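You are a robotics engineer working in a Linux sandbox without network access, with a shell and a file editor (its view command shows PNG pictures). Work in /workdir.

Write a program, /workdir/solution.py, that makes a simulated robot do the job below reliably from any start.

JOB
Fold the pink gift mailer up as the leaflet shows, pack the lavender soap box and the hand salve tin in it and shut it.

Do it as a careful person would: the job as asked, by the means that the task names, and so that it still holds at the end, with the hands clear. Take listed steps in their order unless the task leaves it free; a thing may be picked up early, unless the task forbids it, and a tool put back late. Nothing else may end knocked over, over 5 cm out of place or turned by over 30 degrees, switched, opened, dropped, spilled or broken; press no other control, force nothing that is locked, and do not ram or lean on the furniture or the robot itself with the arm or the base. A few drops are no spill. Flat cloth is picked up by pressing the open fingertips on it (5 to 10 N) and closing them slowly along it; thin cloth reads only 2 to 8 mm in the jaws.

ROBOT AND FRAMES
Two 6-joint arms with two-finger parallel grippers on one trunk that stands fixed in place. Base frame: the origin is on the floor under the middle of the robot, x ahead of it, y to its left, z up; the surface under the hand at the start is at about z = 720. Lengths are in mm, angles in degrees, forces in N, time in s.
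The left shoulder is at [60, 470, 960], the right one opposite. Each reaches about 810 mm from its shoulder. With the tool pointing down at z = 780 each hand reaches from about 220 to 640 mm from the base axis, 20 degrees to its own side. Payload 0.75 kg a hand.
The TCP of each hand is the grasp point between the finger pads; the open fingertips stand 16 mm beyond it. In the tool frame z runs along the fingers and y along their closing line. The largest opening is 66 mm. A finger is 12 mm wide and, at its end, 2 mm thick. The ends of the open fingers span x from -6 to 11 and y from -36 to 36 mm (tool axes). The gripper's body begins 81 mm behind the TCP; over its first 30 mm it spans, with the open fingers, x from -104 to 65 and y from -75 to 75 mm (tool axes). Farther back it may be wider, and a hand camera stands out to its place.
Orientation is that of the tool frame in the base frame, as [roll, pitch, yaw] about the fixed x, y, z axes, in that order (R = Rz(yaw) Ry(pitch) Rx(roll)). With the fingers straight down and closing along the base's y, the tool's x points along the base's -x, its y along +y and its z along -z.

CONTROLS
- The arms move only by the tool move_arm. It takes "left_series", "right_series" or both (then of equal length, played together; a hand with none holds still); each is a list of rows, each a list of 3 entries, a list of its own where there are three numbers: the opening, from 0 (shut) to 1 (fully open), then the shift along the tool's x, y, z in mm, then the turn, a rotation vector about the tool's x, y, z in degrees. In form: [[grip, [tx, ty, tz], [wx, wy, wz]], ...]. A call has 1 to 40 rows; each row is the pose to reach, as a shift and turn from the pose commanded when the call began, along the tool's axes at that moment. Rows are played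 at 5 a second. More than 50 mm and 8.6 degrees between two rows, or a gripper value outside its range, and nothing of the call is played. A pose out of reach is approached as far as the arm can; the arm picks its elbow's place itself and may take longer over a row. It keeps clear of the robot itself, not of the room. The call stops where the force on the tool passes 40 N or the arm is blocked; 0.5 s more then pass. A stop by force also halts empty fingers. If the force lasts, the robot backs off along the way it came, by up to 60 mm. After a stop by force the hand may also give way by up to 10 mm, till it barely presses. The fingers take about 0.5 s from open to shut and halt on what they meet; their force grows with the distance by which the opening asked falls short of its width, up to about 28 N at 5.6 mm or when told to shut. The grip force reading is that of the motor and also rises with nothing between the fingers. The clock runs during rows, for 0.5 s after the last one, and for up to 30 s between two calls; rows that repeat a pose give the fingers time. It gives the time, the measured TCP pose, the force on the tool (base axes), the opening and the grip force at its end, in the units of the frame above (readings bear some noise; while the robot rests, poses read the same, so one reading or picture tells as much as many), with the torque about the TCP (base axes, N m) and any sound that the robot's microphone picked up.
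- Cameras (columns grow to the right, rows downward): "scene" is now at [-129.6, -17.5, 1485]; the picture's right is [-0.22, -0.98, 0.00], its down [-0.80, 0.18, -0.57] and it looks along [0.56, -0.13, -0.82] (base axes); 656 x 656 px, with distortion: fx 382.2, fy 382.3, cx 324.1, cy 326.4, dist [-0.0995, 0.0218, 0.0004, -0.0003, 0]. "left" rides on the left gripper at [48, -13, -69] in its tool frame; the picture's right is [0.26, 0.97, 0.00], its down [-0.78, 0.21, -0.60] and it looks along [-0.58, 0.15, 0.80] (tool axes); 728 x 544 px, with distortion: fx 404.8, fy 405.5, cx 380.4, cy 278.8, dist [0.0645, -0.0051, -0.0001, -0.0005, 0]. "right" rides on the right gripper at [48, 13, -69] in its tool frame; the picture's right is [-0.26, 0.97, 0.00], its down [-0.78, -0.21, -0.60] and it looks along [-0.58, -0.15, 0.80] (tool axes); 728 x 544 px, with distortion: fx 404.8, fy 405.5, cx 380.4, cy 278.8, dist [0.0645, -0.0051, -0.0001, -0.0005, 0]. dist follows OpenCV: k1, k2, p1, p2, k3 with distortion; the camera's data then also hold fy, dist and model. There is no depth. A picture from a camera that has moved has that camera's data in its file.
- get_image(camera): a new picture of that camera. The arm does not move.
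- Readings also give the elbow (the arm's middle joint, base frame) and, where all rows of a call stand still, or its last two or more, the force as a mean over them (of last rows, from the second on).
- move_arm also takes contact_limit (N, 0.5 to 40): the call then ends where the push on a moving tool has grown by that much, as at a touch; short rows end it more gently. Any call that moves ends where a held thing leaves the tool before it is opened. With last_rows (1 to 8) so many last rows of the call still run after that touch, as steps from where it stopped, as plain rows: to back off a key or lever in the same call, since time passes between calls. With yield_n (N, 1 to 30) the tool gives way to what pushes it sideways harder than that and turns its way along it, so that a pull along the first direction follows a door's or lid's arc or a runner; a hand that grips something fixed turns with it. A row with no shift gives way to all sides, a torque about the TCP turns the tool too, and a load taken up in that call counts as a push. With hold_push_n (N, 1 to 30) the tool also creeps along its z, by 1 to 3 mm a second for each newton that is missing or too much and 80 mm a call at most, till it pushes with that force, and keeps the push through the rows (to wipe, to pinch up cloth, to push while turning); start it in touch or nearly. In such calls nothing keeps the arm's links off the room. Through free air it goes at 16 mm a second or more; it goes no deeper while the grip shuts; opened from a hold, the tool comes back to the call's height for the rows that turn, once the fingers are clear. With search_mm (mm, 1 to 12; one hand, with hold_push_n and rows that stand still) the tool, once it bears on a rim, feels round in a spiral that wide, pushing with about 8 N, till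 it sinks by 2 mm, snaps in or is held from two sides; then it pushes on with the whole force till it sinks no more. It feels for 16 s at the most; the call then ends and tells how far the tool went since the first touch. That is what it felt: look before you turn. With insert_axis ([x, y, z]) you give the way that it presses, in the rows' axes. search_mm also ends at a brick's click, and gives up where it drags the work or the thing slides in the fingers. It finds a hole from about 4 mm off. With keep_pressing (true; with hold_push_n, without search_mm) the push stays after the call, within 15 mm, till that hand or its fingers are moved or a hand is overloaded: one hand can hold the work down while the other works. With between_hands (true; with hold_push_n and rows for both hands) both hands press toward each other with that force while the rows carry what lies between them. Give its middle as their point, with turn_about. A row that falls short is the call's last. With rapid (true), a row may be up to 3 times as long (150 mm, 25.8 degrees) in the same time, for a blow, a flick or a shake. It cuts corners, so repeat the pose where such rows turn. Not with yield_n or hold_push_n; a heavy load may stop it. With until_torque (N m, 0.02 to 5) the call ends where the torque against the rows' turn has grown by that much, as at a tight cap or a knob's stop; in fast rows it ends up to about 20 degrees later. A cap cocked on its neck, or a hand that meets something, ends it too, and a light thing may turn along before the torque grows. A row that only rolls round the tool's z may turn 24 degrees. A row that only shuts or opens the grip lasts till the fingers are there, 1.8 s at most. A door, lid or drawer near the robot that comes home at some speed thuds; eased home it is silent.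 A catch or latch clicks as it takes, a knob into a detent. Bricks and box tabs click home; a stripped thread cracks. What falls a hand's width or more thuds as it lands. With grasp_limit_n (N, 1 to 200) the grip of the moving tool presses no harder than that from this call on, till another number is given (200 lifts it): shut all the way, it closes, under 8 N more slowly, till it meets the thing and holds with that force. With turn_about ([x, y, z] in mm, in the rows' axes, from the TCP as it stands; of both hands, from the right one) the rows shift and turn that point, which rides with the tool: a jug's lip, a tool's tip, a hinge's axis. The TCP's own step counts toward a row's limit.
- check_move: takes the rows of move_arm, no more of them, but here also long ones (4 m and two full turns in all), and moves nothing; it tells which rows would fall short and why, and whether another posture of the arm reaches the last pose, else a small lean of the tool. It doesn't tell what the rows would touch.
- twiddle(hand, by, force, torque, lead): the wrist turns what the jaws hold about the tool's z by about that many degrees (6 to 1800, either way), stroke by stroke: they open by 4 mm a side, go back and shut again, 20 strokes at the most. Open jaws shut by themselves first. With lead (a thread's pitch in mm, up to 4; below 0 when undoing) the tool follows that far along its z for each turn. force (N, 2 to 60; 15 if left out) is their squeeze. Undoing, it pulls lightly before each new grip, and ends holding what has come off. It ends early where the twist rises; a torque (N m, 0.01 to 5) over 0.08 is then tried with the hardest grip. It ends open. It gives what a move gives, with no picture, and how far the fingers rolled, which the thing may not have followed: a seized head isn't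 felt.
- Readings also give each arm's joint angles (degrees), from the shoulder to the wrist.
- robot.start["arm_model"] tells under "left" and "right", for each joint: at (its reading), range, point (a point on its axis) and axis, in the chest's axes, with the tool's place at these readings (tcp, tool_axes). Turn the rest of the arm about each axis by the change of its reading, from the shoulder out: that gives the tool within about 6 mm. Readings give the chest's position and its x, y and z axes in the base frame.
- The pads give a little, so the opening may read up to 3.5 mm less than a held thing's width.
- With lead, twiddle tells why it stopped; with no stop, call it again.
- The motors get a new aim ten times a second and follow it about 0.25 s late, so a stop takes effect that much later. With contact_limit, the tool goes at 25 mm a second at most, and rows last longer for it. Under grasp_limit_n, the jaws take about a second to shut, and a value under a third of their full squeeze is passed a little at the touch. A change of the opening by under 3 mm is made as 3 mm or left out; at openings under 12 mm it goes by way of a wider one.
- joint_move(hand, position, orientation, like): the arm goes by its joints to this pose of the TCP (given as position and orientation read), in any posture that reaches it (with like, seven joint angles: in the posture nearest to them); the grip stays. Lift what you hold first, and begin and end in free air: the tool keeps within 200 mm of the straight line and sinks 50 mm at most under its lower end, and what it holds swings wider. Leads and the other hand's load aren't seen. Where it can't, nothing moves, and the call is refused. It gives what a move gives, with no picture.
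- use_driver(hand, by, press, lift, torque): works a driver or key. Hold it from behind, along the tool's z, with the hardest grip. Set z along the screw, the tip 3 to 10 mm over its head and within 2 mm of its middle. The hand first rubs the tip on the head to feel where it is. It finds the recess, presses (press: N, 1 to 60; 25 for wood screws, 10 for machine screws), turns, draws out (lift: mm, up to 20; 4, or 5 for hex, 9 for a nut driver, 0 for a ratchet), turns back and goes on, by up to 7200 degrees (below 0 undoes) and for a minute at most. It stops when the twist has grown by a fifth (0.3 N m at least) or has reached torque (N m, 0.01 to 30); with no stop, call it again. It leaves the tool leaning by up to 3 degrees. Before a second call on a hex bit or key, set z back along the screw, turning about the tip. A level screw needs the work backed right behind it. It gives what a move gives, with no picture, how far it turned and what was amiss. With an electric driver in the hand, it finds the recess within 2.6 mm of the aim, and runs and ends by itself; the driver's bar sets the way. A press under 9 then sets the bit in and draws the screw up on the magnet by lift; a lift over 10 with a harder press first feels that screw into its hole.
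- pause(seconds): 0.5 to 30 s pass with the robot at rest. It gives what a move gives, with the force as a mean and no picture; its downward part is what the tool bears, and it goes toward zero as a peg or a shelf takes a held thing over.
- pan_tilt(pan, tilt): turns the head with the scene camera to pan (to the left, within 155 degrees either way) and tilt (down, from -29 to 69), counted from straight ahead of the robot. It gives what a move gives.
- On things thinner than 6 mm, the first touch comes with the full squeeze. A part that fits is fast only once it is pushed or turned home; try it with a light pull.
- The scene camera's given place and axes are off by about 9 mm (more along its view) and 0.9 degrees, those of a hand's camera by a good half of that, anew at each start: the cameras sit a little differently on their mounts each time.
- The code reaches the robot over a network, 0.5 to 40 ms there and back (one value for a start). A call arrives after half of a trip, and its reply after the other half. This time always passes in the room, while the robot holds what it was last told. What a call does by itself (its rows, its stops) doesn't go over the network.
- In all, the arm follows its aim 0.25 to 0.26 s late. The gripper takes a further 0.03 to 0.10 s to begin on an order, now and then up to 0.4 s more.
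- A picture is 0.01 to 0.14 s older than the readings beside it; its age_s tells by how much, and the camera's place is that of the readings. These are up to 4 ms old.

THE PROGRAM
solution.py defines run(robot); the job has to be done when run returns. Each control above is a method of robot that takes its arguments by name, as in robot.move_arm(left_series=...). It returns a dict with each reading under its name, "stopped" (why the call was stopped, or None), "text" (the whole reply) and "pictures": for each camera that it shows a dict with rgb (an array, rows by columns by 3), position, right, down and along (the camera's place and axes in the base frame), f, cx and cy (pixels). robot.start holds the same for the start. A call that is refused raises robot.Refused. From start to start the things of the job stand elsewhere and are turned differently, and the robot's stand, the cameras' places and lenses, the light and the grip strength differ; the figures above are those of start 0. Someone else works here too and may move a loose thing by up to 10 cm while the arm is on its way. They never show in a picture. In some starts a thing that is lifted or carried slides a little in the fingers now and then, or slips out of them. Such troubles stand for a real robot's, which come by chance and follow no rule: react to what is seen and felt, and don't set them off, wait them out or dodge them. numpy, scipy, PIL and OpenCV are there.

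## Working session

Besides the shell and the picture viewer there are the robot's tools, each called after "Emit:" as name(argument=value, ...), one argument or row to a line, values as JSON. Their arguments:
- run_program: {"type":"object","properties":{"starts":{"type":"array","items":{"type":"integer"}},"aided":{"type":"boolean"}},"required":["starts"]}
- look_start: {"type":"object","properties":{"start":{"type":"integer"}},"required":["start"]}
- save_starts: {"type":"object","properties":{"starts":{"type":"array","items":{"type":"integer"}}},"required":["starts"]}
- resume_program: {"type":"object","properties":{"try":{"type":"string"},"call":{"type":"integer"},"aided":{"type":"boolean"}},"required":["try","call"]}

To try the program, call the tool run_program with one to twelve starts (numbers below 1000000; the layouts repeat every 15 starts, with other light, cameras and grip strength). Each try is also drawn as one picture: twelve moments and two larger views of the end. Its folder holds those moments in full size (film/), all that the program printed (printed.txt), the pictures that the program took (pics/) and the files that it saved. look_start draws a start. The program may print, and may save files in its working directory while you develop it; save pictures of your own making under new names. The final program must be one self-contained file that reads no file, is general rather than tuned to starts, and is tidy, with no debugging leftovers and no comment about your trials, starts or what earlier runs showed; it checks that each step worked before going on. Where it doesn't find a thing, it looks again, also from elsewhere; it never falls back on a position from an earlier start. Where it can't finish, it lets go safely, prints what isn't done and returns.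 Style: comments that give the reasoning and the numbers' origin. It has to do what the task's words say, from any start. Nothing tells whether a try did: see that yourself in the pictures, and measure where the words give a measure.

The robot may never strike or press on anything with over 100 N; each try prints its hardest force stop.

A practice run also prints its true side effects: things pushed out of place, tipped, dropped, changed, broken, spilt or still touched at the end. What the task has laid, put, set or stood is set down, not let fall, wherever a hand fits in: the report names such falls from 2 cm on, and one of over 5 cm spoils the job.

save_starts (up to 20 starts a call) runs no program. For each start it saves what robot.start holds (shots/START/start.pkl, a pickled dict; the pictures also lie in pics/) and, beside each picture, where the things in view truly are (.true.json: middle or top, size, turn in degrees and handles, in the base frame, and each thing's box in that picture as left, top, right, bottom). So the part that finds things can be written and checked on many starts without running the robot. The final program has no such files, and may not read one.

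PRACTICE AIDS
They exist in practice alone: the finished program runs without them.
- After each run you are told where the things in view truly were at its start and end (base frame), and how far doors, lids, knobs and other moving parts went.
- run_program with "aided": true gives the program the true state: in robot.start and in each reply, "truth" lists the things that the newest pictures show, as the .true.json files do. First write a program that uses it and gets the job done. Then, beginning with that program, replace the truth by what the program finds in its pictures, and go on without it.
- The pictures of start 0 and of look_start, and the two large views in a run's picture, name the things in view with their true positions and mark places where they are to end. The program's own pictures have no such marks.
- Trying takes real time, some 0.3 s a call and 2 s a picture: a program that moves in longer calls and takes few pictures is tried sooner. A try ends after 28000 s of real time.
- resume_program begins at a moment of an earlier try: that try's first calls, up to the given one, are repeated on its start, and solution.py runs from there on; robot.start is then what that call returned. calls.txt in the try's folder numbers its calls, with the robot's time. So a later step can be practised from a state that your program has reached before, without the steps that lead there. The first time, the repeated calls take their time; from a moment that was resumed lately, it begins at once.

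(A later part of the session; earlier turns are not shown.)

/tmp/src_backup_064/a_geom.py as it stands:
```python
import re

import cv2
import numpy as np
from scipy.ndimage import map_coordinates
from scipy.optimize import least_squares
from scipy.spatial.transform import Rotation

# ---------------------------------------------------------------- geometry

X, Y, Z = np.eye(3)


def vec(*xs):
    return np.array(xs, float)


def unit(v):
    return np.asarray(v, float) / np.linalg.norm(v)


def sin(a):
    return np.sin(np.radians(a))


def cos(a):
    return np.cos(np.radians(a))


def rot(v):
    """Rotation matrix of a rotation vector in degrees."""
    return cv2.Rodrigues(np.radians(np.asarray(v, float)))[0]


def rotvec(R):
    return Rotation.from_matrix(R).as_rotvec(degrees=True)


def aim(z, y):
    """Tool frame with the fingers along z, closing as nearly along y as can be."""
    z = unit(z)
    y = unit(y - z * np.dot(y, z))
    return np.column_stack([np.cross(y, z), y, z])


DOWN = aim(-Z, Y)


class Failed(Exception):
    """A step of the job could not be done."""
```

```bash
cd /workdir && wc -l src/*.py dev/*.py && cat dev/build.py && cat dev/harness.py
```

```text
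    59 src/a_geom.py
   312 src/b_arm.py
   374 src/c_vision.py
    57 src/d_calib.py
    94 src/e_job.py
   446 src/f_fold.py
   250 src/g_pack.py
    44 src/h_run.py
    53 dev/base.py
     6 dev/build.py
   111 dev/bundle.py
    22 dev/calfit.py
     8 dev/core.py
   106 dev/dry.py
    25 dev/e1.py
     2 dev/e10.py
    23 dev/e11.py
    30 dev/e12.py
    15 dev/e13.py
    11 dev/e14.py
     5 dev/e15.py
    42 dev/e16.py
    52 dev/e17.py
    33 dev/e18.py
     7 dev/e19.py
    12 dev/e2.py
    44 dev/e20.py
    33 dev/e21.py
    15 dev/e22.py
     3 dev/e23.py
     3 dev/e24.py
     7 dev/e25.py
     8 dev/e26.py
     7 dev/e27.py
     7 dev/e28.py
    19 dev/e3.py
    19 dev/e30.py
    18 dev/e31.py
     5 dev/e32.py
    20 dev/e4.py
    13 dev/e40.py
    19 dev/e41.py
    13 dev/e42.py
    15 dev/e43.py
    16 dev/e44.py
     2 dev/e5.py
    20 dev/e6.py
    13 dev/e7.py
    25 dev/e8.py
     3 dev/e9.py
    31 dev/errmodel.py
    51 dev/geo.py
    87 dev/harness.py
    13 dev/k1.py
    28 dev/kin.py
    38 dev/lib.py
    15 dev/mont.py
    14 dev/rollbase.py
     3 dev/show.py
     8 dev/t1.py
    13 dev/v1.py
    28 dev/v2.py
    13 dev/v3.py
    13 dev/v4.py
    13 dev/v5.py
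    11 dev/v6.py
    19 dev/v7.py
    14 dev/v8.py
    27 dev/v9.py
    15 dev/vis0.py
  3000 total
import sys,glob,pickle,os
exp=sys.argv[1]; res=None
if len(sys.argv)>2:
    f=glob.glob(f'/workdir/runs/{sys.argv[2]}*/state_{sys.argv[3]}.pk')[0]; res=open(f,'rb').read(); print('resume',f,'call',pickle.loads(res)[0])
s=''.join(open(f).read() for f in sorted(glob.glob('/workdir/src/[a-y]_*.py')))+f'RESUME={res!r}\nUNTIL={os.environ.get("UNTIL")!r}\n'+open('/workdir/dev/geo.py').read()+open('/workdir/dev/harness.py').read()+open(f'/workdir/dev/{exp}.py').read()
compile(s,'solution.py','exec'); open('/workdir/solution.py','w').write(s)
import pickle, time, sys
np.set_printoptions(precision=1, suppress=True, linewidth=220)
class Spy:
    def __init__(s, robot, n=0):
        s.r=robot; s.start=robot.start; s.Refused=robot.Refused; s.n=n; s.truth={}; s.job=None
    def __getattr__(s, name):
        f=getattr(s.r,name)
        def call(**kw):
            r=f(**kw); s.n+=1
            for t in r.get('truth') or []: s.truth[t['name'].replace('pink gift mailer ','')]=dict(t,n=s.n)
            if name!='move_arm' and 'heard' in r['text']: print('   MSG',s.n,name,[l for l in r['text'].split('\n') if 'heard' in l])
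            if name=='move_arm':
                for l in r['text'].split('\n'):
                    if not l.startswith(('time','left_','right_','chest','head','left joints','right joints')): print('   MSG',s.n,l[:200])
            if name=='get_image' and s.job is not None and not DRY:
                c=kw['camera']; j=s.job; arm=getattr(j,c) if c!='scene' else None
                pickle.dump(dict(pic=r['pictures'][c],cam=c,pose=arm.camera() if arm else getattr(j,'scene_pose',None),truth=r.get('truth'),hands=[(*a.pose(),a.width) for a in j.arms],mailer=(lambda m:(m.x,m.y,m.yaw,dict(m.folds)))(j.mailer) if getattr(j,'mailer',None) else None),open(f'p{s.n:03d}_{c}.pkl','wb'))
                cv2.imwrite(f'p{s.n:03d}_{c}.png',r['pictures'][c]['rgb'][...,::-1])
            return r
        return call
def dump(o):
    if isinstance(o,Mailer): return ('M',o.x,o.y,o.yaw,o.folds)
    return o
def mark(j,name):
    st={k:dump(v) for k,v in j.__dict__.items() if k not in('robot','arms','left','right','reply')}
    pickle.dump((j.robot.n,st,[a.__dict__ for a in j.arms]),open(f'state_{name}.pk','wb')); print('MARK',name,'call',j.robot.n,'t',j.reply.get('time'))
def begin(robot):
    if not RESUME:
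        j=Packer(Spy(robot))
    else:
        n,st,arms=pickle.loads(RESUME); j=Packer.__new__(Packer); j.robot=Spy(robot,n); j.arms=(Arm.__new__(Arm),Arm.__new__(Arm)); j.left,j.right=j.arms
        for a,d in zip(j.arms,arms): a.push=np.zeros(3); a.bearing=np.zeros(3); a.__dict__.update(d); a.log=[]
        for k,v in st.items(): setattr(j,k,Mailer(*v[1:]) if isinstance(v,tuple) and len(v) and isinstance(v[0],str) and v[0]=='M' else v)
        j.reply=robot.start; j.clicks=getattr(j,'clicks',0)
    j.robot.job=j; JOB.append(j)
    return j
SHORT={'front wall':'F','back wall':'B','lid':'lid','tuck flap':'tuck','right front ear':'rfe','right back ear':'rbe','left front ear':'lfe','left back ear':'lbe','right outer wall':'rO','right wall top':'rT','right inner wall':'rI','left outer wall':'lO','left wall top':'lT','left inner wall':'lI','right lid wing':'rW','left lid wing':'lW'}
def mine(k): return k.replace(' wall top',' top').replace(' wall','').replace(' flap','').replace('lid wing','wing')
def true_mailer(j):
    """the truth, carried into the calibrated frame"""
    t=j.robot.truth; P=[];Q=[]; old=getattr(j,'tfolds',{}); j.tfolds=old=old|{mine(k):t[k]['now'] for k in SHORT if k in t}
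    if 'pink gift mailer' not in t: return j.mailer
    b=t['pink gift mailer']
    for k in('right back ear','left back ear','right lid wing','left lid wing','right front ear','left front ear'):
        w='front wall' if 'front' in k else 'back wall'
        if k in t and w in t and t[k]['n']>t[w]['n'] and not b['tilt'] and abs(old.get('lid',0))<2 and t[w]['now']>40:
            a=rot(-b['yaw']*Z)@t[k]['axis']; a=a*np.sign(a[2]); t[w]=dict(t[w],now=np.degrees(np.arctan2(a[2],a[1]*(-1 if 'front' in k else 1)))); old[mine(w)]=t[w]['now']
    n=t['pink gift mailer']['n']; m0=Mailer(0,0,0,old)
    for k in SHORT:
        if k in t and t[k]['n']==n and mine(k) in('front','back','right outer','left outer'):
            P.append(m0.on(mine(k),*PANELS[mine(k)][1],1.35)[:2]); Q.append(t[k]['pivot'][:2])
    b=t['pink gift mailer']; P=np.array(P+[(0,0)]); Q=np.array(Q+[b['centre'][:2]])
    f=least_squares(lambda x:np.r_[(P@rot(x[2]*Z)[:2,:2].T+x[:2]-Q).ravel(),x[2]-b['yaw']],[*b['centre'][:2],b['yaw']]).x
    if not hasattr(j,'toff'):
        if j.scene_pose is None: return j.mailer
        j.toff=vec(j.mailer.x,j.mailer.y,j.mailer.yaw)-f
    return Mailer(*(f+j.toff),old)
LAST={}; JOB=[]; SHOTS=[]; DRY=False
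def T(j,tag='',*arms,pic=False,expect=None):
    t=j.robot.truth; b=t.get('pink gift mailer'); n=j.robot.n; M=j.mailer
    if M is None: return
    m=true_mailer(j) if b else (M.folded(expect) if expect else M)
    if DRY and not hasattr(j,'toff'): j.toff=np.zeros(3)
    s=f"[{n}] {tag}: "+' '.join(f"{v}={t[k]['now']:.0f}" for k,v in SHORT.items() if k in t and abs(t[k]['now']-LAST.get(k,0))>.9); LAST.update({k:t[k]['now'] for k in SHORT if k in t and abs(t[k]['now']-LAST.get(k,0))>.9})
    if b: s+=f" | off {(M.R.T@(m.at(0,0)-M.at(0,0)))[:2]} {m.yaw-M.yaw:.1f}"+(f" tilt {b['tilt']} z {b['centre'][2]}" if b['tilt'] or b['centre'][2]>722 else '')
    H=[(*a.pose(),a.width) for a in j.arms]
    for a in arms:
        i=j.arms.index(a)
        if DRY: s+=f" | {a.name[0]} q {a.q.round().astype(int)} "+' '.join(clash(m,*H[i],1.0,H[1-i])); continue
        s+=f" | {a.name[0]} miss {(M.R.T@(a.pose()[0]-a.goal[0])).round()} F {(M.R.T@a.force).round()} w {a.width:.0f} ".replace('. ',' ').replace('.]',']')+' '.join(clash(m,*H[i],1.0,H[1-i]))
    print(' '.join(s.split()))
    if pic:
        im=np.vstack([draw(m,H,e,330,.8) for e in ((0.01,-1,.05),(1,.3,.7))]); cv2.putText(im,f'{n} {tag}',(3,15),0,.5,(0,0,0)); SHOTS.append(im)
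        S=SHOTS[-10:]; S=S+[S[0]*0]*(-len(S)%5 if len(S)>5 else 0); cv2.imwrite('views.png',np.vstack([np.hstack(S[i:i+5]) for i in range(0,len(S),5)]))

def D(*a):
    if not a[0].startswith('   press') or abs(float(a[0].split()[3]))>3: print(*a)
def V(j,fitted):
    if not j.robot.truth.get('pink gift mailer'): return ''
    keep=j.mailer; j.mailer=fitted; m=true_mailer(j); j.mailer=keep
    return f'err {fitted.place-m.place}'
def F(j,e):
    import traceback; print('RETRY',j.robot.n,e,[(x.name,x.lineno) for x in traceback.extract_tb(e.__traceback__)][1:]); T(j,'failed')
    j.fails=getattr(j,'fails',0)+1; mark(j,f'fail{j.fails}')
    if DRY or j.fails>MAXFAIL: raise Stop(str(e))
class Stop(Exception): pass
MAXFAIL=3
```

```bash
cd /workdir && cat src/a_geom.py src/b_arm.py
```

```text
import re
from collections import namedtuple
from contextlib import suppress

import cv2
import numpy as np
from scipy.ndimage import map_coordinates
from scipy.optimize import least_squares
from scipy.spatial.transform import Rotation

# ---------------------------------------------------------------- geometry

X, Y, Z = np.eye(3)


def vec(*xs):
    return np.array(xs, float)


def unit(v):
    return np.asarray(v, float) / np.linalg.norm(v)


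def sin(a):
    return np.sin(np.radians(a))


def cos(a):
    return np.cos(np.radians(a))


def rot(v):
    """Rotation matrix of a rotation vector in degrees."""
    return cv2.Rodrigues(np.radians(np.asarray(v, float)))[0]


def rotvec(R):
    return Rotation.from_matrix(R).as_rotvec(degrees=True)


def aim(z, y):
    """Tool frame with the fingers along z, closing as nearly along y as can be."""
    z = unit(z)
    y = unit(y - z * np.dot(y, z))
    return np.column_stack([np.cross(y, z), y, z])


DOWN = aim(-Z, Y)


class Failed(Exception):
    """A step of the job could not be done."""


def check(holds, otherwise):
    if not holds:
        raise Failed(otherwise)


# ---------------------------------------------------------------- the arms

# Link lengths and joint ranges are those of robot.start["arm_model"].
UPPER = vec(60, 0, 300)
FOREARM = 300.0
HAND = 199.8
# The ranges are cut by 1.5 degrees for the friction's lead, and the elbow's short of the stretched arm.
LOW, HIGH = vec(-173.5, -102.5, 20, -173.5, -103.5, -173.5), vec(173.5, 68.5, 176.5, 173.5, 124.5, 173.5)
FLANGE = np.array([[0, 0, 1], [0, 1, 0], [-1, 0, 0]], float)
# Friction leaves each joint this far (degrees) behind its aim, whichever way it last moved: so much
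# when it bears nothing, and so much more for each N m.
BAND = vec(0.27, 0.1, 0.09, 0.22, 0.13, 0.42)
BAND_LOADED = vec(0, 0.097, 0.155, 0.15, 0.18, 0)
# Degrees by which each joint sags for each N m of the arm's own weight.
SAG = vec(0, 0.165, 0.155, 0.6, 0.6, 0)
# Degrees by which each joint gives for each N m that a push on the fingers puts on it.
GIVE = vec(1.2, 0.24, 0.26, 1.5, 1.3, 1.5)
OPENING = 66.0
# Middle of the fingers' ends in the tool frame.
TIP = vec(2.5, 0, 16)


class Arm:
    """Kinematics of one arm, with the errors of its readings that calibration finds."""

    def __init__(self, name, reading):
        self.name = name
        self.side = 1.0 if name == "left" else -1.0
        self.shoulder = vec(60, 470 * self.side, 960)
        # Errors: joint zeros (6), shift (3) and lean (2) of the stand, shift and turn of the camera (6).
        self.errors = np.zeros(17)
        self.grip = 1.0
        self.way = np.zeros(6)
        self.push = np.zeros(3)
        self.bearing = np.zeros(3)
        self.read(reading)
        self.command = self.nominal(self.q)
        self.goal = self.pose()
        picture = reading["pictures"][name]
        p, R = self.command
        self.mount = R.T @ (picture["position"] - p), R.T @ axes_of(picture)

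    def read(self, reading):
        # The pose is given more finely than the joint angles, so they are worked back from it.
        near = np.array(reading[self.name + "_joint angles"], float)[[0, 1, 3, 4, 5, 6]]
        R = Rotation.from_euler("xyz", reading[self.name + "_orientation"], degrees=True).as_matrix()
        q = self.solve(np.array(reading[self.name + "_position"], float), R, near)
        self.q = near if q is None else q
        self.width = reading[self.name + "_gripper_width"]
        self.force = np.array(reading[self.name + "_wrist_force"], float)

    def nominal(self, q):
        s = self.side
        upper = rot(-s * q[0] * Z) @ rot(q[1] * Y)
        fore = upper @ rot((q[2] - 90) * Y)
        hand = fore @ rot(-s * q[3] * X) @ rot(q[4] * Y) @ rot(-s * q[5] * X)
        return self.shoulder + upper @ UPPER + fore[:, 0] * FOREARM + hand[:, 0] * HAND, hand @ FLANGE

    def solve(self, p, R, near):
        """Joint angles for a pose as read (elbow up), or None where it is out of reach.

        near: joint angles to keep close to, or the sign that the wrist's bend shall have."""
        s = self.side
        d = p - HAND * R[:, 2] - self.shoulder
        far, upper = np.linalg.norm(d), np.linalg.norm(UPPER)
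        if far >= upper + FOREARM:
            return None
        crook = np.degrees(np.arctan2(UPPER[0], UPPER[2]))
        at_shoulder = np.degrees(np.arccos((upper**2 + far**2 - FOREARM**2) / (2 * upper * far)))
        at_elbow = np.degrees(np.arccos((upper**2 + FOREARM**2 - far**2) / (2 * upper * FOREARM)))
        q0 = -s * np.degrees(np.arctan2(d[1], d[0]))
        q1 = 90 - np.degrees(np.arcsin(d[2] / far)) - at_shoulder - crook
        q2 = 180 + crook - at_elbow
        M = (rot(-s * q0 * Z) @ rot((q1 + q2 - 90) * Y)).T @ R @ FLANGE.T
        a, b, c = np.degrees([np.arctan2(M[1, 0], -M[2, 0]), np.arccos(np.clip(M[0, 0], -1, 1)),
                              np.arctan2(M[0, 1], M[0, 2])])
        both = [vec(q0, q1, q2, -s * a, b, -s * c),
                vec(q0, q1, q2, -s * a % 360 - 180, -b, -s * c % 360 - 180)]
        if np.isscalar(near):
            return both[int(near < 0)]
        return min((near + (q - near + 180) % 360 - 180 for q in both), key=lambda q: np.abs(q - near).sum())

    def pose(self, q=None, errors=None):
        """Where the fingertips' middle truly is, and the tool's axes."""
        e = self.errors if errors is None else errors
        p, R = self.nominal((self.q if q is None else q) + e[:6])
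        lean = rot([e[9], e[10], 0])
        return self.shoulder + e[6:9] + lean @ (p + R @ TIP - self.shoulder), lean @ R

    def joints(self, tip, R, near):
        """The joint readings at which the fingertips truly are at this pose, or None."""
        e = self.errors
        back = rot([e[9], e[10], 0]).T
        q = self.solve(self.shoulder + back @ (tip - R @ TIP - self.shoulder - e[6:9]), back @ R, near)
        return q - e[:6] if q is not None and (q - e[:6] > LOW).all() and (q - e[:6] < HIGH).all() else None

    def joints_or_lean(self, tip, R, near):
        """As joints; at the edge of its reach the hand may lean by up to 8 degrees to get the fingertips there."""
        q = self.joints(tip, R, near)
        if q is not None:
            return q

        def misses(q):
            p, A = self.pose(q)
            return np.r_[p - tip, rotvec(A @ R.T) / 8]

        for start in self.solve(tip - R @ TIP, R, near), self.q if np.isscalar(near) else near:
            if start is not None:
                fit = least_squares(misses, np.clip(start, LOW, HIGH), bounds=(LOW, HIGH), max_nfev=30)
                if np.linalg.norm(fit.fun) < 1:
                    return fit.x
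        raise Failed(f"the {self.name} hand cannot reach {np.round(tip)}")

    def goal_joints(self):
        with suppress(Failed):
            return self.joints_or_lean(*self.goal, self.q)
        return self.q

    def camera(self, q=None, errors=None):
        e = self.errors if errors is None else errors
        tip, R = self.pose(q, e)
        return tip + R @ (self.mount[0] + e[11:14] - TIP), R @ rot(e[14:17]) @ self.mount[1]

    def torques(self, q, push):
        """Torques on the joints (N m): from the arm's weight, and from a force that pushes the fingertips."""
        s = self.side
        upper = rot(-s * q[0] * Z) @ rot(q[1] * Y)
        fore = upper @ rot((q[2] - 90) * Y)
        p, R = self.nominal(q)
        elbow, wrist = self.shoulder + upper @ UPPER, p - HAND * R[:, 2]
        pivots = np.array([self.shoulder, self.shoulder, elbow, wrist, wrist, wrist])
        axes = np.array([-s * Z, upper[:, 1], upper[:, 1], -s * fore[:, 0], (fore @ rot(-s * q[3] * X))[:, 1],
                         -s * R[:, 2]])

        def of(force, at, joints):
            return 1e-3 * (np.cross(at - pivots, force) * axes).sum(1) * (np.arange(6) < joints)

        # Masses of the maker's links: upper arm, forearm, wrist and gripper.
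        weight = (of(-7.75 * Z, 0.3 * self.shoulder + 0.7 * elbow, 2) + of(-7.16 * Z, 0.37 * elbow + 0.63 * wrist, 3)
                  + of(-1.13 * Z, wrist + 45 * R[:, 2], 5) + of(-5.89 * Z, p + R @ vec(-12, 0, -100), 6))
        return weight, of(push, p + R @ (TIP + self.bearing), 6)

    def lead(self, q, force):
        """How far the aim must lie from q for the arm to come to rest at q, pressing with this force."""
        weight, push = self.torques(q, -force)
        return self.way * (BAND + BAND_LOADED * np.abs(weight + push)) - SAG * weight - GIVE * push

    def row(self, q, grip):
        p0, R0 = self.command
        p, R = self.nominal(q)
        return [float(np.clip(grip, 0, 1)), (R0.T @ (p - p0)).tolist(), rotvec(R0.T @ R).tolist()]

    def aims(self, path):
        """Joint aims for a path of true poses, each led by the friction band."""
        near, out = self.goal_joints(), []
        for tip, R, grip, force in path:
            q = self.joints_or_lean(tip, R, near)
            # The lead changes sides over 0.25 degrees of travel, so that a joint that stands is left alone.
            self.way = np.clip(self.way + (q - near) / 0.125, -1, 1)
            out.append((q + self.lead(q, force), grip))
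            near = q
        return out


def between(a, b, n):
    """n poses on the straight way from pose a to pose b, b being the last."""
    turn = rotvec(a[1].T @ b[1])
    return [(a[0] + (b[0] - a[0]) * k / n, a[1] @ rot(turn * k / n)) for k in range(1, n + 1)]


def rows_for(a, b, step, turn):
    return max(1, int(np.ceil(max(np.linalg.norm(b[0] - a[0]) / step,
                                  np.linalg.norm(rotvec(a[1].T @ b[1])) / turn))))


class Hands:
    """Moves both arms along paths of true fingertip poses."""

    def __init__(self, robot):
        self.robot = robot
        self.left, self.right = self.arms = Arm("left", robot.start), Arm("right", robot.start)
        self.reply, self.clicks = robot.start, 0
        for arm in self.arms:
            self.set_joints(arm, arm.q)

    def ask(self, control, **arguments):
        try:
            reply = getattr(self.robot, control)(**arguments)
        except self.robot.Refused as why:
            raise Failed(f"{control} was refused: {why}") from None
        self.clicks += sum(line.count("click") for line in reply["text"].splitlines() if line.startswith("heard"))
        return reply

    def call(self, control, **arguments):
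        self.reply = self.ask(control, **arguments)
        for arm in self.arms:
            arm.read(self.reply)

    def set_joints(self, arm, q):
        """Joint move: it can bend the wrist the other way, and it fixes the commanded pose, which is never told."""
        p, R = arm.nominal(q)
        self.call("joint_move", hand=arm.name, position=p.tolist(), like=np.insert(q, 2, 0).tolist(),
                  orientation=Rotation.from_matrix(R).as_euler("xyz", degrees=True).tolist())
        arm.aimed, arm.command = q, (p, R)

    def send(self, aims, **options):
        """Plays joint aims (with the grip) for one or both arms; steps too long for a row are split."""
        last = {arm: arm.aimed for arm in aims}
        rows = {arm: [] for arm in aims}
        for k in range(max(len(a) for a in aims.values())):
            now = {arm: a[min(k, len(a) - 1)] for arm, a in aims.items()}
            n = max(rows_for(arm.nominal(last[arm]), arm.nominal(q), 47, 8.2) for arm, (q, _) in now.items())
            for arm, (q, grip) in now.items():
                rows[arm] += [(last[arm] + (q - last[arm]) * i / n, grip) for i in range(1, n + 1)]
                last[arm] = q
        done = 0
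        while done < len(rows[arm]):
            series = {arm.name + "_series": [arm.row(*r) for r in a[done:done + 40]] for arm, a in rows.items()}
            self.call("move_arm", **series, **options)
            why = self.reply["stopped"]
            row = re.search(r"row (\d+)", why or "")
            done = min(done + (int(row[1]) if row else 40), len(rows[arm]))
            short = [arm for arm in aims if f"{arm.name} hand out of reach" in self.reply["text"]]
            # Card that slides out from between the fingers counts as a lost hold, but is no reason to stop.
            failed = short or why and "left the tool" not in why
            for arm, a in rows.items():
                arm.aimed, arm.grip = a[done - 1]
                arm.command = arm.nominal(arm.aimed)
            # A stop leaves the commanded pose unknown by a centimetre or so, so it is set anew.
            for arm in aims if why or short else ():
                if failed:
                    self.set_joints(arm, arm.q + arm.lead(arm.q, np.zeros(3)))
                    arm.goal, arm.push = arm.pose(), np.zeros(3)
                else:
                    self.set_joints(arm, arm.aimed)
            if failed:
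                raise Failed("a move was stopped: " + (why or "out of reach"))

    def play(self, paths, **options):
        """paths: for each arm a list of (tip, axes, grip), one a row."""
        aims = {arm: arm.aims(path) for arm, path in paths.items()}
        for arm, path in paths.items():
            arm.goal, arm.push = path[-1][:2], path[-1][3]
        self.send(aims, **options)

    def path(self, arm, stops, step=35.0, turn=7.0):
        """Rows through stops (tip, axes, grip, force to press with); None keeps what went before."""
        out, pose, grip, push = [], arm.goal, arm.grip, arm.push
        for stop in stops:
            tip, R, g, f = (tuple(stop) + (None,) * 4)[:4]
            to = (pose[0] if tip is None else np.asarray(tip, float), pose[1] if R is None else R)
            f = push if f is None else f * np.ones(3)
            n = max(rows_for(pose, to, step, turn), int(np.linalg.norm(f - push) / 5))
            if g is not None and abs(g - grip) > 0.05:
                n = max(n, 3)
            grip = grip if g is None else g
            out += [(p, A, grip, push + (f - push) * (k + 1) / n) for k, (p, A) in enumerate(between(pose, to, n))]
            pose, push = to, f
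        return out

    def go(self, arm, *stops, step=35.0, turn=7.0, **options):
        self.play({arm: self.path(arm, stops, step, turn)}, **options)

    def both(self, left, right, step=35.0, turn=7.0):
        self.play({arm: self.path(arm, stops, step, turn) for arm, stops in zip(self.arms, (left, right))})

    def swing(self, arm, tip, R, grip=None):
        """Rows to a pose by way of the joints, which never leaves their ranges."""
        start = arm.goal_joints()
        end = arm.joints_or_lean(tip, R, np.sign(start[4]))
        n = int(np.abs(end - start).max() / 7) + 1
        return [(*arm.pose(start + (end - start) * k / n), arm.grip if grip is None else grip, np.zeros(3))
                for k in range(1, n + 1)]

    def reach(self, arm, tip, R, grip, off):
        """Rows that swing the hand to tip + off, then go straight on to tip."""
        rows = self.swing(arm, tip + off, R, grip)
        straight = between(rows[-1], (tip, R), rows_for(rows[-1], (tip, R), 25, 7))
        return rows + [(p, A, grip, np.zeros(3)) for p, A in straight]

    def bend_wrist(self, arm, tip, R, sign):
        """Goes to a pose in free air with the wrist bent the way that sign tells."""
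        self.set_joints(arm, arm.joints_or_lean(tip, R, sign))
        arm.goal = tip, R

    def let_go(self, arm, *stops):
        """Ends a press, lifts off and goes on through stops."""
        self.go(arm, (None, None, None, 0), (arm.goal[0] + 10 * Z,), *stops)

    def go_home(self, *arms):
        """Takes hands out to the sides, clear of the mailer and of the scene camera's view of it."""
        homes = {arm: vec(330, 300 * arm.side, 930) for arm in arms}
        for arm in arms:
            if arm.q[4] < 0:
                self.bend_wrist(arm, homes[arm], DOWN, 1)
        self.play({arm: self.swing(arm, homes[arm], DOWN, 1.0) for arm in arms})

    def withdraw(self):
        """Lets go of whatever the hands touch, wherever a step broke off, and takes them home."""
        for arm in self.arms:
            arm.bearing = np.zeros(3)
            tip, R = arm.goal = arm.pose()
            # Sprung card would carry the box along on half open fingers, so they open as far as the table lets them.
            room = 2 * (tip[2] - TABLE) / max(abs(R[2, 1]), 0.05)
            stops = [(tip, R, min(max(room, arm.width + 8), OPENING) / OPENING, 0), (tip - 40 * R[:, 2] + 15 * Z,),
                     (tip - 40 * R[:, 2] + 70 * Z,), (tip - 40 * R[:, 2] + vec(0, 110 * arm.side, 80),)]
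            for stop in stops if abs(tip[1]) < 280 or tip[2] < 850 else ():
                # A stop that is out of reach is left out; the others still lead away from the work.
                with suppress(Failed):
                    self.go(arm, stop, grasp_limit_n=200)
        self.go_home(*self.arms)
```

```bash
cd /workdir && cat src/c_vision.py src/d_calib.py
```

```text
# ---------------------------------------------------------------- pictures


def axes_of(picture):
    u, _, vt = np.linalg.svd(np.column_stack([picture["right"], picture["down"], picture["along"]]))
    return u @ vt


class View:
    """A picture with its camera's pose and the colour maps that the fits use."""

    def __init__(self, picture, pose=None, thin=11):
        self.rgb = np.asarray(picture["rgb"])
        self.f = vec(picture["f"], picture.get("fy", picture["f"]))
        self.c = vec(picture["cx"], picture["cy"])
        self.dist = np.array(picture.get("dist", np.zeros(5)), float)
        self.pose = pose or (np.array(picture["position"], float), axes_of(picture))
        smooth = cv2.GaussianBlur(self.rgb.astype(np.float32), (0, 0), 0.8)
        r, g, b = np.moveaxis(smooth, -1, 0)
        self.light = r + g + b + 30
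        # Wood, paper and the robot have as much green as the mean of red and blue, in any light. The card
        # lacks a tenth of its light in green, lit or shaded. The lower quartile stands for the colour cast,
        # unless the card fills the picture.
        share = (r + b - 2 * g) / self.light
        share -= min(np.percentile(share[::4, ::4], 25), 0.01)
        self.magenta = share * self.light
        # The card has 0.7 to 0.85 times as much blue as red, the soap box about as much or more.
        # Where the red is overexposed, half as much of the card's colour shows.
        self.pink = ((share > np.where(r > 245, 0.025, 0.055)) & (b < 0.92 * r)).astype(np.uint8)
        self.purple = ((share > 0.04) & (b > 0.92 * r) & (self.light > 150)).astype(np.uint8)
        self.green = ((share < -0.04) & (g > 0.95 * r)).astype(np.uint8)
        # Black and dark grey areas are the robot, unless they are thin (in pixels), as the card's cut edges are.
        white = np.percentile(r[::4, ::4], 99)
        grey = (np.abs(share) < 0.055) & (r - b < 0.27 * r) & (r < 0.5 * white) | (r < 0.28 * white)
        kernel = np.ones((thin, thin))
        self.hidden = cv2.dilate(cv2.morphologyEx(grey.astype(np.uint8), cv2.MORPH_OPEN, kernel), np.ones((thin + 2,) * 2))
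        self.hidden[:4] = self.hidden[-4:] = self.hidden[:, :4] = self.hidden[:, -4:] = 1

    def project(self, points, pose=None):
        C, R = pose or self.pose
        P = (points - C) @ R
        xy = P[..., :2] / np.maximum(P[..., 2:], 1e-3)
        x, y = xy[..., 0], xy[..., 1]
        k1, k2, p1, p2 = self.dist[:4]
        r = np.minimum(x * x + y * y, 3.0)
        k = 1 + k1 * r + k2 * r * r
        bent = np.stack([x * k + 2 * p1 * x * y + p2 * (r + 2 * x * x),
                         y * k + 2 * p2 * x * y + p1 * (r + 2 * y * y)], -1)
        return bent * self.f + self.c

    def rays(self, pixels):
        K = np.array([[self.f[0], 0, self.c[0]], [0, self.f[1], self.c[1]], [0, 0, 1]])
        xy = cv2.undistortPoints(np.asarray(pixels, float).reshape(-1, 1, 2), K, self.dist).reshape(-1, 2)
        return np.column_stack([xy, np.ones(len(xy))]) @ self.pose[1].T

    def on_plane(self, pixels, z):
        C, rays = self.pose[0], self.rays(pixels)
        return C + rays * ((z - C[2]) / rays[:, 2:])

    def sample(self, image, pixels, order=0, outside=0):
        return map_coordinates(image, [pixels[..., 1], pixels[..., 0]], order=order, cval=outside)

    def across(self, points, along, outward):
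        """The pixels of points on an edge, and the picture's direction across the edge, outward."""
        at = self.project(points)
        t = self.project(points + 0.5 * along) - at
        n = np.stack([t[:, 1], -t[:, 0]], 1) / (np.linalg.norm(t, axis=1, keepdims=True) + 1e-9)
        return at, n * np.sign(((self.project(points + 0.5 * outward) - at) * n).sum(1, keepdims=True))

    def find_edges(self, points, along, outward, reach):
        """For points on the card's outline: where the pink ends, within reach pixels across the edge."""
        at, n = self.across(points, along, outward)
        s = np.arange(-reach - 3, reach + 3.01, 0.5)
        line = at[:, None] + n[:, None] * s[:, None]
        colour, hidden = self.sample(self.magenta, line, 1), self.sample(self.hidden, line, outside=1)
        drop = np.zeros_like(colour)
        drop[:, 6:-6] = (colour[:, 4:-8] - colour[:, 8:-4]) * self.sample(self.pink, line)[:, 2:-10]
        drop[hidden > 0] = 0
        i, j = np.arange(len(at)), np.clip((drop * np.exp(-0.5 * (s / reach) ** 2)).argmax(1), 1, len(s) - 2)
        before, peak, after = drop[i, j - 1], drop[i, j], drop[i, j + 1]
        finer = np.clip(0.5 * (before - after) / (before - 2 * peak + after - 1e-6), -1, 1)
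        seen = (hidden[:, len(s) // 2] == 0) & ((points - self.pose[0]) @ self.pose[1][:, 2] > 20)
        # Grain makes steps of up to 8 in this colour; the edge of shaded card makes one of about 18.
        return seen, seen & (peak > 10), at + n * (s[j] + 0.5 * finer)[:, None], n


# ---------------------------------------------------------------- the mailer

TABLE = 720.0
CARD = 2.7
# The die line in the mailer's own frame (mm): origin in the middle of the floor, u to the right,
# v toward the lid. Each panel: parent, a point on its crease, the crease's axis, and its outline,
# anticlockwise. Panels of the left side are mirror images of those of the right.
EAR = [(89.75, 62.3), (141, 62.3), (144.8, 66.4), (144.9, 104), (119.7, 118), (89.75, 120)]
HALF = {
    "back ear": ("back", (89.75, 0), -Y, EAR),
    "front ear": ("front", (89.75, 0), -Y, [(u, -v) for u, v in EAR[::-1]]),
    "outer": ("floor", (93.2, 0), -Y, [(93.2, -60.4), (156.3, -60.4), (156.3, 60.4), (93.2, 60.4)]),
    "top": ("outer", (156.3, 0), -Y, [(156.3, -56.6), (163.1, -56.3), (163.1, 56.3), (156.3, 56.6)]),
    "inner": ("top", (163.1, 0), -Y, [(163.1, -56.3), (224.1, -53.4), (224.1, 53.4), (163.1, 56.3)]),
    "wing": ("lid", (81.7, 0), -Y, [(81.7, 124), (96.1, 127.8), (108, 135.8), (117.9, 146.1), (127.3, 158.8),
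                                    (136, 173.3), (136.1, 211.4), (81.7, 230.6)]),
}
PANELS = {
    "floor": (None, (0, 0), X, [(-93.2, -59.1), (93.2, -59.1), (93.2, 59.1), (-93.2, 59.1)]),
    "front": ("floor", (0, -59.1), -X, [(-89.75, -121.9), (-11, -121.9), (-7.5, -114), (0, -111), (7.5, -114),
                                        (11, -121.9), (89.75, -121.9), (89.75, -59.1), (-89.75, -59.1)]),
    "back": ("floor", (0, 59.1), X, [(-89.75, 59.1), (89.75, 59.1), (89.75, 122.1), (-89.75, 122.1)]),
    "lid": ("back", (0, 122.1), X, [(-81.7, 122.1), (81.7, 122.1), (81.7, 236.6), (-81.7, 236.6)]),
    "tuck": ("lid", (0, 236.6), X, [(-77.5, 236.6), (77.5, 236.6), (77.5, 276.5), (71.4, 287.6), (60.1, 293.8),
                                    (-60.1, 293.8), (-71.4, 287.6), (-77.5, 276.5)]),
}
for _side, _s in (("right", 1), ("left", -1)):
    for _name, (_parent, _at, _axis, _outline) in HALF.items():
        PANELS[f"{_side} {_name}"] = (f"{_side} {_parent}" if _parent in HALF else _parent, (_s * _at[0], 0),
                                      _s * _axis, [(_s * u, v) for u, v in _outline[::_s]])
CREASES = list(PANELS)[1:]


def die_map():
    """The number of the panel at each half millimetre of a 600 mm square round the floor's middle, or -1."""
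    cells = np.full((1201, 1201), -1, np.int16)
    for k, (_, _, _, outline) in enumerate(PANELS.values()):
        cv2.fillPoly(cells, [np.int32(np.round(2 * np.array(outline) + 600))], k)
    return cells


def panel_edges(spacing=3.5):
    """Points along the panels' edges: panel, place, direction along the edge and out of the panel."""
    out = []
    for k, (_, _, _, outline) in enumerate(PANELS.values()):
        for a, b in zip(outline, outline[1:] + outline[:1]):
            a, d = vec(*a, 0), vec(*b, 0) - vec(*a, 0)
            count = int(np.linalg.norm(d) / spacing)
            points = [a + d * (i + 1) / (count + 1) for i in range(count)]
            # The tabs on the inner walls' ends are left out of the outline.
            out += [(k, p, unit(d), np.cross(unit(d), Z)) for p in points if abs(p[0]) < 224 or not 17 < abs(p[1]) < 45]
    return [np.array(column) for column in zip(*out)]


DIE = die_map()
EDGE_PANEL, EDGE_AT, EDGE_ALONG, EDGE_OUT = panel_edges()


class Mailer:
    """Where the mailer lies and how far each crease is folded (degrees)."""

    def __init__(self, x, y, yaw, folds=None):
        self.x, self.y, self.yaw = self.place = vec(x, y, yaw)
        self.folds = dict.fromkeys(CREASES, 0.0) | (folds or {})
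        self.R = rot(yaw * Z)
        self.frames = {"floor": (self.R, self.at(0, 0))}

    def at(self, u, v, w=0.0):
        return vec(self.x, self.y, TABLE) + self.R @ vec(u, v, w)

    def way(self, u, v, w):
        return self.R @ unit([u, v, w])

    def frame(self, panel):
        """Turn and shift that take a panel's points from the die line to where they are now."""
        if panel not in self.frames:
            parent, (u, v), axis, _ = PANELS[panel]
            R, t = self.frame(parent)
            turn, pivot = rot(self.folds[panel] * axis), vec(u, v, CARD / 2)
            self.frames[panel] = R @ turn, t + R @ (pivot - turn @ pivot)
        return self.frames[panel]

    def on(self, panel, u, v, w=0.0):
        R, t = self.frame(panel)
        return t + R @ vec(u, v, w)

    def folded(self, folds):
        return Mailer(*self.place, self.folds | folds)

    def moved(self, place):
        return Mailer(*place, self.folds)

    def plane(self, panel):
        """The innermost panel that lies about in one plane with this one."""
        return self.plane(PANELS[panel][0]) if abs(self.folds.get(panel, 90)) < 35 else panel

    def shown(self, view, pixels):
        """The number of the panel that each pixel should show, or -1."""
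        rays = view.rays(pixels)
        nearest, panel = np.full(len(rays), np.inf), np.full(len(rays), -1)
        for k, name in enumerate(PANELS):
            R, t = self.frame(name)
            eye, d = R.T @ (view.pose[0] - t), rays @ R
            far = (CARD * (eye[2] > 0) - eye[2]) / (d[:, 2] + 1e-12)
            cell = np.clip(2 * (eye[:2] + far[:, None] * d[:, :2]) + 600.5, 0, 1200).astype(int)
            hit = (far > 0) & (far < nearest) & (DIE[cell[:, 1], cell[:, 0]] == k)
            nearest[hit], panel[hit] = far[hit], k
        return panel

    def edges(self, view, which=slice(None)):
        """Points on the edges of the panels' faces that look at the camera, with their two directions."""
        R, t = (np.array(column)[EDGE_PANEL[which]] for column in zip(*map(self.frame, PANELS)))
        at, along, out = (np.einsum("nij,nj->ni", R, a[which]) for a in (EDGE_AT, EDGE_ALONG, EDGE_OUT))
        inner_face = ((view.pose[0] - t) * R[:, :, 2]).sum(1, keepdims=True) > 0
        return t + at + inner_face * CARD * R[:, :, 2], along, out

    def silhouette(self, view):
        """Which edge points have card on one side and none on the other, as the camera sees them."""
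        at, n = view.across(*self.edges(view))
        inside, near, beyond = (self.shown(view, at + k * n) >= 0 for k in (-1.5, 1, 3))
        return np.nonzero(inside & ~near & ~beyond)[0]


def search(view, around, span, turn, steps=8):
    """The place on a grid, within span mm and turn degrees, with the most pink just inside the silhouette only."""
    shifts = np.linspace(-span, span, 2 * steps + 1)
    grid = np.array([(dx, dy, 0) for dx in shifts for dy in shifts])
    margin = max(4.0, span / steps)
    best = -np.inf, None
    for angle in np.linspace(-turn, turn, 2 * int(np.ceil(2.5 * turn / margin)) + 1):
        m = around.moved(around.place + angle * Z)
        points, _, outward = m.edges(view, m.silhouette(view)[::3])
        scores = 0
        for sign in (1, -1):
            pixels = view.project(points - sign * margin * outward + grid[:, None])
            free = 1 - view.sample(view.hidden, pixels, outside=1)
            scores = scores + sign * ((view.sample(view.pink, pixels) - 0.5) * free).sum(-1)
        if scores.max() > best[0]:
            best = scores.max(), m.moved(m.place + grid[scores.argmax()])
    return best[1]


def fit_camera(view, mailer, reaches):
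    """Moves the view's camera till the flat blank's outline fits; gives the count of edge points that agree."""
    points, along, outward = mailer.edges(view, mailer.silhouette(view))
    for reach in reaches:
        seen, found, edge, n = view.find_edges(points, along, outward, reach)
        if found.sum() < 40:
            return 0
        C, R = view.pose

        def misses(x):
            pixels = view.project(points[found], (C + x[:3], rot(x[3:]) @ R))
            return np.r_[((pixels - edge[found]) * n[found]).sum(1), 0.02 * x[:3], 0.1 * x[3:]]

        fit = least_squares(misses, np.zeros(6), loss="cauchy", f_scale=reach / 4)
        view.pose = C + fit.x[:3], rot(fit.x[3:]) @ R
    good = (np.abs(fit.fun[:-6]) < 0.7).sum()
    return good if good > 0.6 * seen.sum() else 0


def carry_camera(view, seeming, mailer):
    """Moves the view's camera so that what seemed to lie at one place lies at the other."""
    turn = mailer.R @ seeming.R.T
    view.pose = mailer.at(0, 0) + turn @ (view.pose[0] - seeming.at(0, 0)), turn @ view.pose[1]


def locate_camera(view, mailer):
    """A hand camera's true pose in the mailer's frame, from a picture of the flat blank, or None.

    Before calibration, the errors of the arm and of the scene camera add up to 80 mm and 14 degrees."""
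    told, best = view.pose, (100, None)
    for span, turn in (0, 0), (40, 7), (80, 14):
        view.pose = told
        if span:
            carry_camera(view, search(view, mailer, span, turn, 10), mailer)
        good = fit_camera(view, mailer, (14, 12, 10, 8, 5, 3, 3))
        if good > best[0]:
            best = good, (mailer.R.T @ (view.pose[0] - mailer.at(0, 0)), mailer.R.T @ view.pose[1])
    return best[1]


def fit_mailer(view, guess, free):
    """Fits the place, and the folds named in free (with their likely errors), to the silhouette.

    Gives the mailer and the share of the silhouette in view that agrees with it."""
    def unpack(x):
        return Mailer(*x[:3], guess.folds | dict(zip(free, x[3:])))

    start = x = np.r_[guess.place, [guess.folds[name] for name in free]]
    sizes = np.r_[20, 20, 10, list(free.values())]
    for reach in (4, 3, 2, 2):
        which = unpack(x).silhouette(view)
        seen, found, edge, n = view.find_edges(*unpack(x).edges(view, which), reach)
        if found.sum() < 40:
            return guess, 0.0

        def misses(x):
            return ((view.project(unpack(x).edges(view, which[found])[0]) - edge[found]) * n[found]).sum(1)

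        # Two steps of Gauss and Newton, in which points count the less the farther they miss.
        slopes = np.column_stack([(misses(x + step) - misses(x)) * 10 for step in 0.1 * np.eye(len(x))])
        for _ in range(2):
            miss = misses(x)
            weighted = slopes.T / (1 + (miss / (reach / 4)) ** 2)
            x = x - np.linalg.solve(weighted @ slopes + np.diag(sizes**-2.0), weighted @ miss + (x - start) / sizes**2)
    return unpack(x), (np.abs(misses(x)) < 0.8).sum() / seen.sum()


def likeliest(view, mailer, choices):
    """The mailer with that choice of folds which the picture bears out best: pink just where there is card,
    each plane evenly lit, and a line or a step along the cut edges of the outermost panel in doubt."""
    mailers, doubted = [mailer.folded(folds) for folds in choices], list(choices[0])[-1]
    own, (_, crease, axis, _) = list(PANELS).index(doubted), PANELS[doubted]
    cut = (EDGE_PANEL == own) & (np.abs(np.cross(EDGE_AT - vec(*crease, 0), axis)[:, 2]) > 8)
    corners = np.concatenate([view.project(m.edges(view)[0]) for m in mailers])
    low, high = np.clip([corners.min(0) - 5, corners.max(0) + 5], 0, view.pink.shape[::-1]).astype(int)
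    pixels = np.mgrid[low[0]:high[0], low[1]:high[1]].reshape(2, -1).T
    pixels = pixels[(view.hidden[pixels[:, 1], pixels[:, 0]] == 0) & (pixels.sum(1) % 2 == 0)]
    brightness = np.log(view.light)
    contrast = cv2.morphologyEx(brightness, cv2.MORPH_GRADIENT, np.ones((3, 3)))
    pink, light = view.pink[pixels[:, 1], pixels[:, 0]] > 0, brightness[pixels[:, 1], pixels[:, 0]]

    def misfit(mailer):
        panel = mailer.shown(view, pixels)
        planes = np.array([mailer.plane(name) for name in PANELS])[panel]
        shades = [light[pink & (panel >= 0) & (planes == name)] for name in PANELS]
        # Upright card is a quarter darker than flat card; a pixel that far off counts almost as a wrong colour.
        uneven = sum(np.minimum(3 * np.abs(a - np.median(a)), 0.7).sum() for a in shades if len(a))
        at, n = view.across(*mailer.edges(view, cut))
        in_view = (mailer.shown(view, at - 0.3 * n) == own) & (view.sample(view.hidden, at, outside=1) == 0)
        # Across three pixels the light changes by 5 % at most on plain card, and by over 15 % at a cut edge.
        plain = np.clip(1 - view.sample(contrast, at[in_view], 1) / 0.08, -1, 1).sum()
        return (pink != (panel >= 0)).sum() + uneven + 3 * plain

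    return min(mailers, key=misfit)


def find_blank(view):
    """Rough place of the flat blank anywhere in a picture."""
    rows, columns = np.nonzero(cv2.morphologyEx(view.pink, cv2.MORPH_OPEN, np.ones((7, 7))))
    spots = view.on_plane(np.column_stack([columns, rows])[::20], TABLE + CARD) if len(rows) else np.zeros((0, 3))
    spots = spots[np.linalg.norm(spots[:, :2], axis=1) < 800]
    if len(spots) < 100:
        return None
    return search(view, search(view, Mailer(*np.median(spots[:, :2], axis=0), 0.0), 140, 180, 12), 12, 5)


# ---------------------------------------------------------------- the gifts

Gift = namedtuple("Gift", "name colour length width height slot")
# Slot is the place along u in the mailer: 7 mm stay between the two, and 20 to the wings.
SOAP = Gift("lavender soap box", "purple", 75, 50, 19, -28)
TIN = Gift("hand salve tin", "green", 49, 49, 17, 31)
# The tray's floor, the mailer's and the table all lie within 3 mm of this height.
FOOT = TABLE + 3


def find_gift(view, gift):
    """The middle of a gift's foot and the direction of its long side (degrees), or None."""
    _, parts, sizes, _ = cv2.connectedComponentsWithStats(getattr(view, gift.colour))
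    mask = np.uint8((parts > 0) & (sizes[parts, cv2.CC_STAT_AREA] > 8))
    pixels = np.argwhere(mask)[:, ::-1]
    if len(pixels) < 15:
        return None
    spots = view.on_plane(pixels, FOOT + gift.height)[:, :2]
    reachable = (np.abs(spots - (400, 0)) < (260, 560)).all(1)
    if reachable.sum() < 15:
        return None
    # The gift is where most of its colour lies within a circle of its own length.
    seeds = spots[reachable][::1 + reachable.sum() // 100]
    near = np.linalg.norm(spots - seeds[:, None], axis=2) < gift.length * 1.15
    hull = cv2.convexHull(np.int32(pixels[near[near.sum(1).argmax()]]))
    inside = cv2.fillConvexPoly(np.zeros_like(mask), hull, 1)
    # The white label lies in the middle of the top, so it tells the place from any side.
    _, parts, sizes, _ = cv2.connectedComponentsWithStats(cv2.erode(inside & (1 - mask), np.ones((3, 3))))
    largest = sizes[1:, cv2.CC_STAT_AREA].argmax() + 1 if len(sizes) > 1 else None
    labelled = largest is not None and sizes[largest, cv2.CC_STAT_AREA] > 0.12 * inside.sum()

    def rectangle(pixels, height):
        middle, (a, b), angle = cv2.minAreaRect(np.float32(view.on_plane(pixels, FOOT + height)[:, :2]))
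        return vec(*middle, FOOT), angle if a > b else angle + 90, vec(max(a, b), min(a, b))

    middle, angle, size = rectangle(hull[:, 0], gift.height / 2)
    # Its sides, seen aslant, make it look up to 25 mm larger.
    if not (np.abs(size - (gift.length + 8, gift.width + 8)) < 20).all():
        return None
    return rectangle(np.argwhere(parts == largest)[:, ::-1], gift.height)[:2] if labelled else (middle, angle)
# ---------------------------------------------------------------- calibration

# How large each of an arm's errors is likely to be (degrees and mm), in the order of Arm.errors.
ERROR_SIZES = vec(1, 1, 1, 2.5, 1.5, 1.5, 4, 4, 3, 0.3, 0.3, 3.5, 3.5, 3.5, 0.35, 0.35, 0.35)
# Hand attitudes from which the blank is viewed: lean toward the other arm, lean toward the robot,
# roll. They spread over the attitudes that the job uses, so that every joint's error shows.
SURVEY = [(20, 20, 0), (10, 25, -55), (45, 15, -30), (50, -10, 30), (40, 25, 70), (20, -10, 130), (-5, 0, 90),
          (0, 5, 30)]
# Corners of the gripper's rail, cameras and wrist, in the tool frame.
BODY = np.array([(x, y, z) for x in (-37, 33) for y in (-77, 77) for z in (-77, -103)]
                + [(67, y, z) for y in (-25, 25) for z in (-72, -97)]
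                + [(x, y, z) for x, z in ((-120, -120), (-96, -93), (-75, -142)) for y in (-32, 32)]
                + [(x, y, -200) for x in (-40, 40) for y in (-30, 30)], float)
# The deck that carries the arms ends at x = 160 and z = 822; the robot keeps 13 mm more away from it.
DECK_X, DECK_Z = 180.0, 840.0


def attitude(arm, inward, back, roll):
    return rot(-arm.side * inward * X) @ rot(back * Y) @ rot(-arm.side * roll * Z) @ DOWN


def clear_of_deck(tip, R):
    points = tip + (BODY - TIP) @ R.T
    return not ((points[:, 0] < DECK_X + 5) & (points[:, 2] < DECK_Z + 10)).any()


def viewpoint(arm, target, R, distance):
    """Fingertip place from which the hand's camera sees target in its picture's free upper middle."""
    ray = R @ arm.mount[1] @ unit([0, -0.15, 1])
    return target - distance * ray - R @ (arm.mount[0] - TIP)


def fit_errors(arms, shots, mailer):
    """Fits the arms' errors and the blank's place to shots: (arm, joints, camera pose in the mailer's frame)."""
    def unpack(x):
        return dict(zip(arms, x[3:].reshape(-1, 17))), Mailer(*x[:3])

    def misses(x):
        errors, m = unpack(x)
        out = []
        for arm, q, (C, R) in shots:
            tip, (c, A) = arm.pose(q, errors[arm])[0], arm.camera(q, errors[arm])
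            turn = m.R @ R @ A.T
            # The miss is taken at the fingertips, where it matters; a picture is good to 0.3 mm and 0.08 degrees.
            out += [(m.at(*C) + turn @ (tip - c) - tip) / 0.3, rotvec(turn) / 0.08]
        return np.concatenate(out + [e / ERROR_SIZES for e in errors.values()])

    start = np.concatenate([[mailer.x, mailer.y, mailer.yaw]] + [arm.errors for arm in arms])
    fit = least_squares(misses, start, loss="soft_l1", f_scale=3.0, x_scale="jac", max_nfev=30)
    errors, mailer = unpack(fit.x)
    for arm in arms:
        q = arm.goal_joints()
        arm.errors = errors[arm]
        arm.goal = arm.pose(q)
    return mailer, 0.3 * np.linalg.norm(fit.fun[:6 * len(shots)].reshape(-1, 6)[:, :3], axis=1)
```

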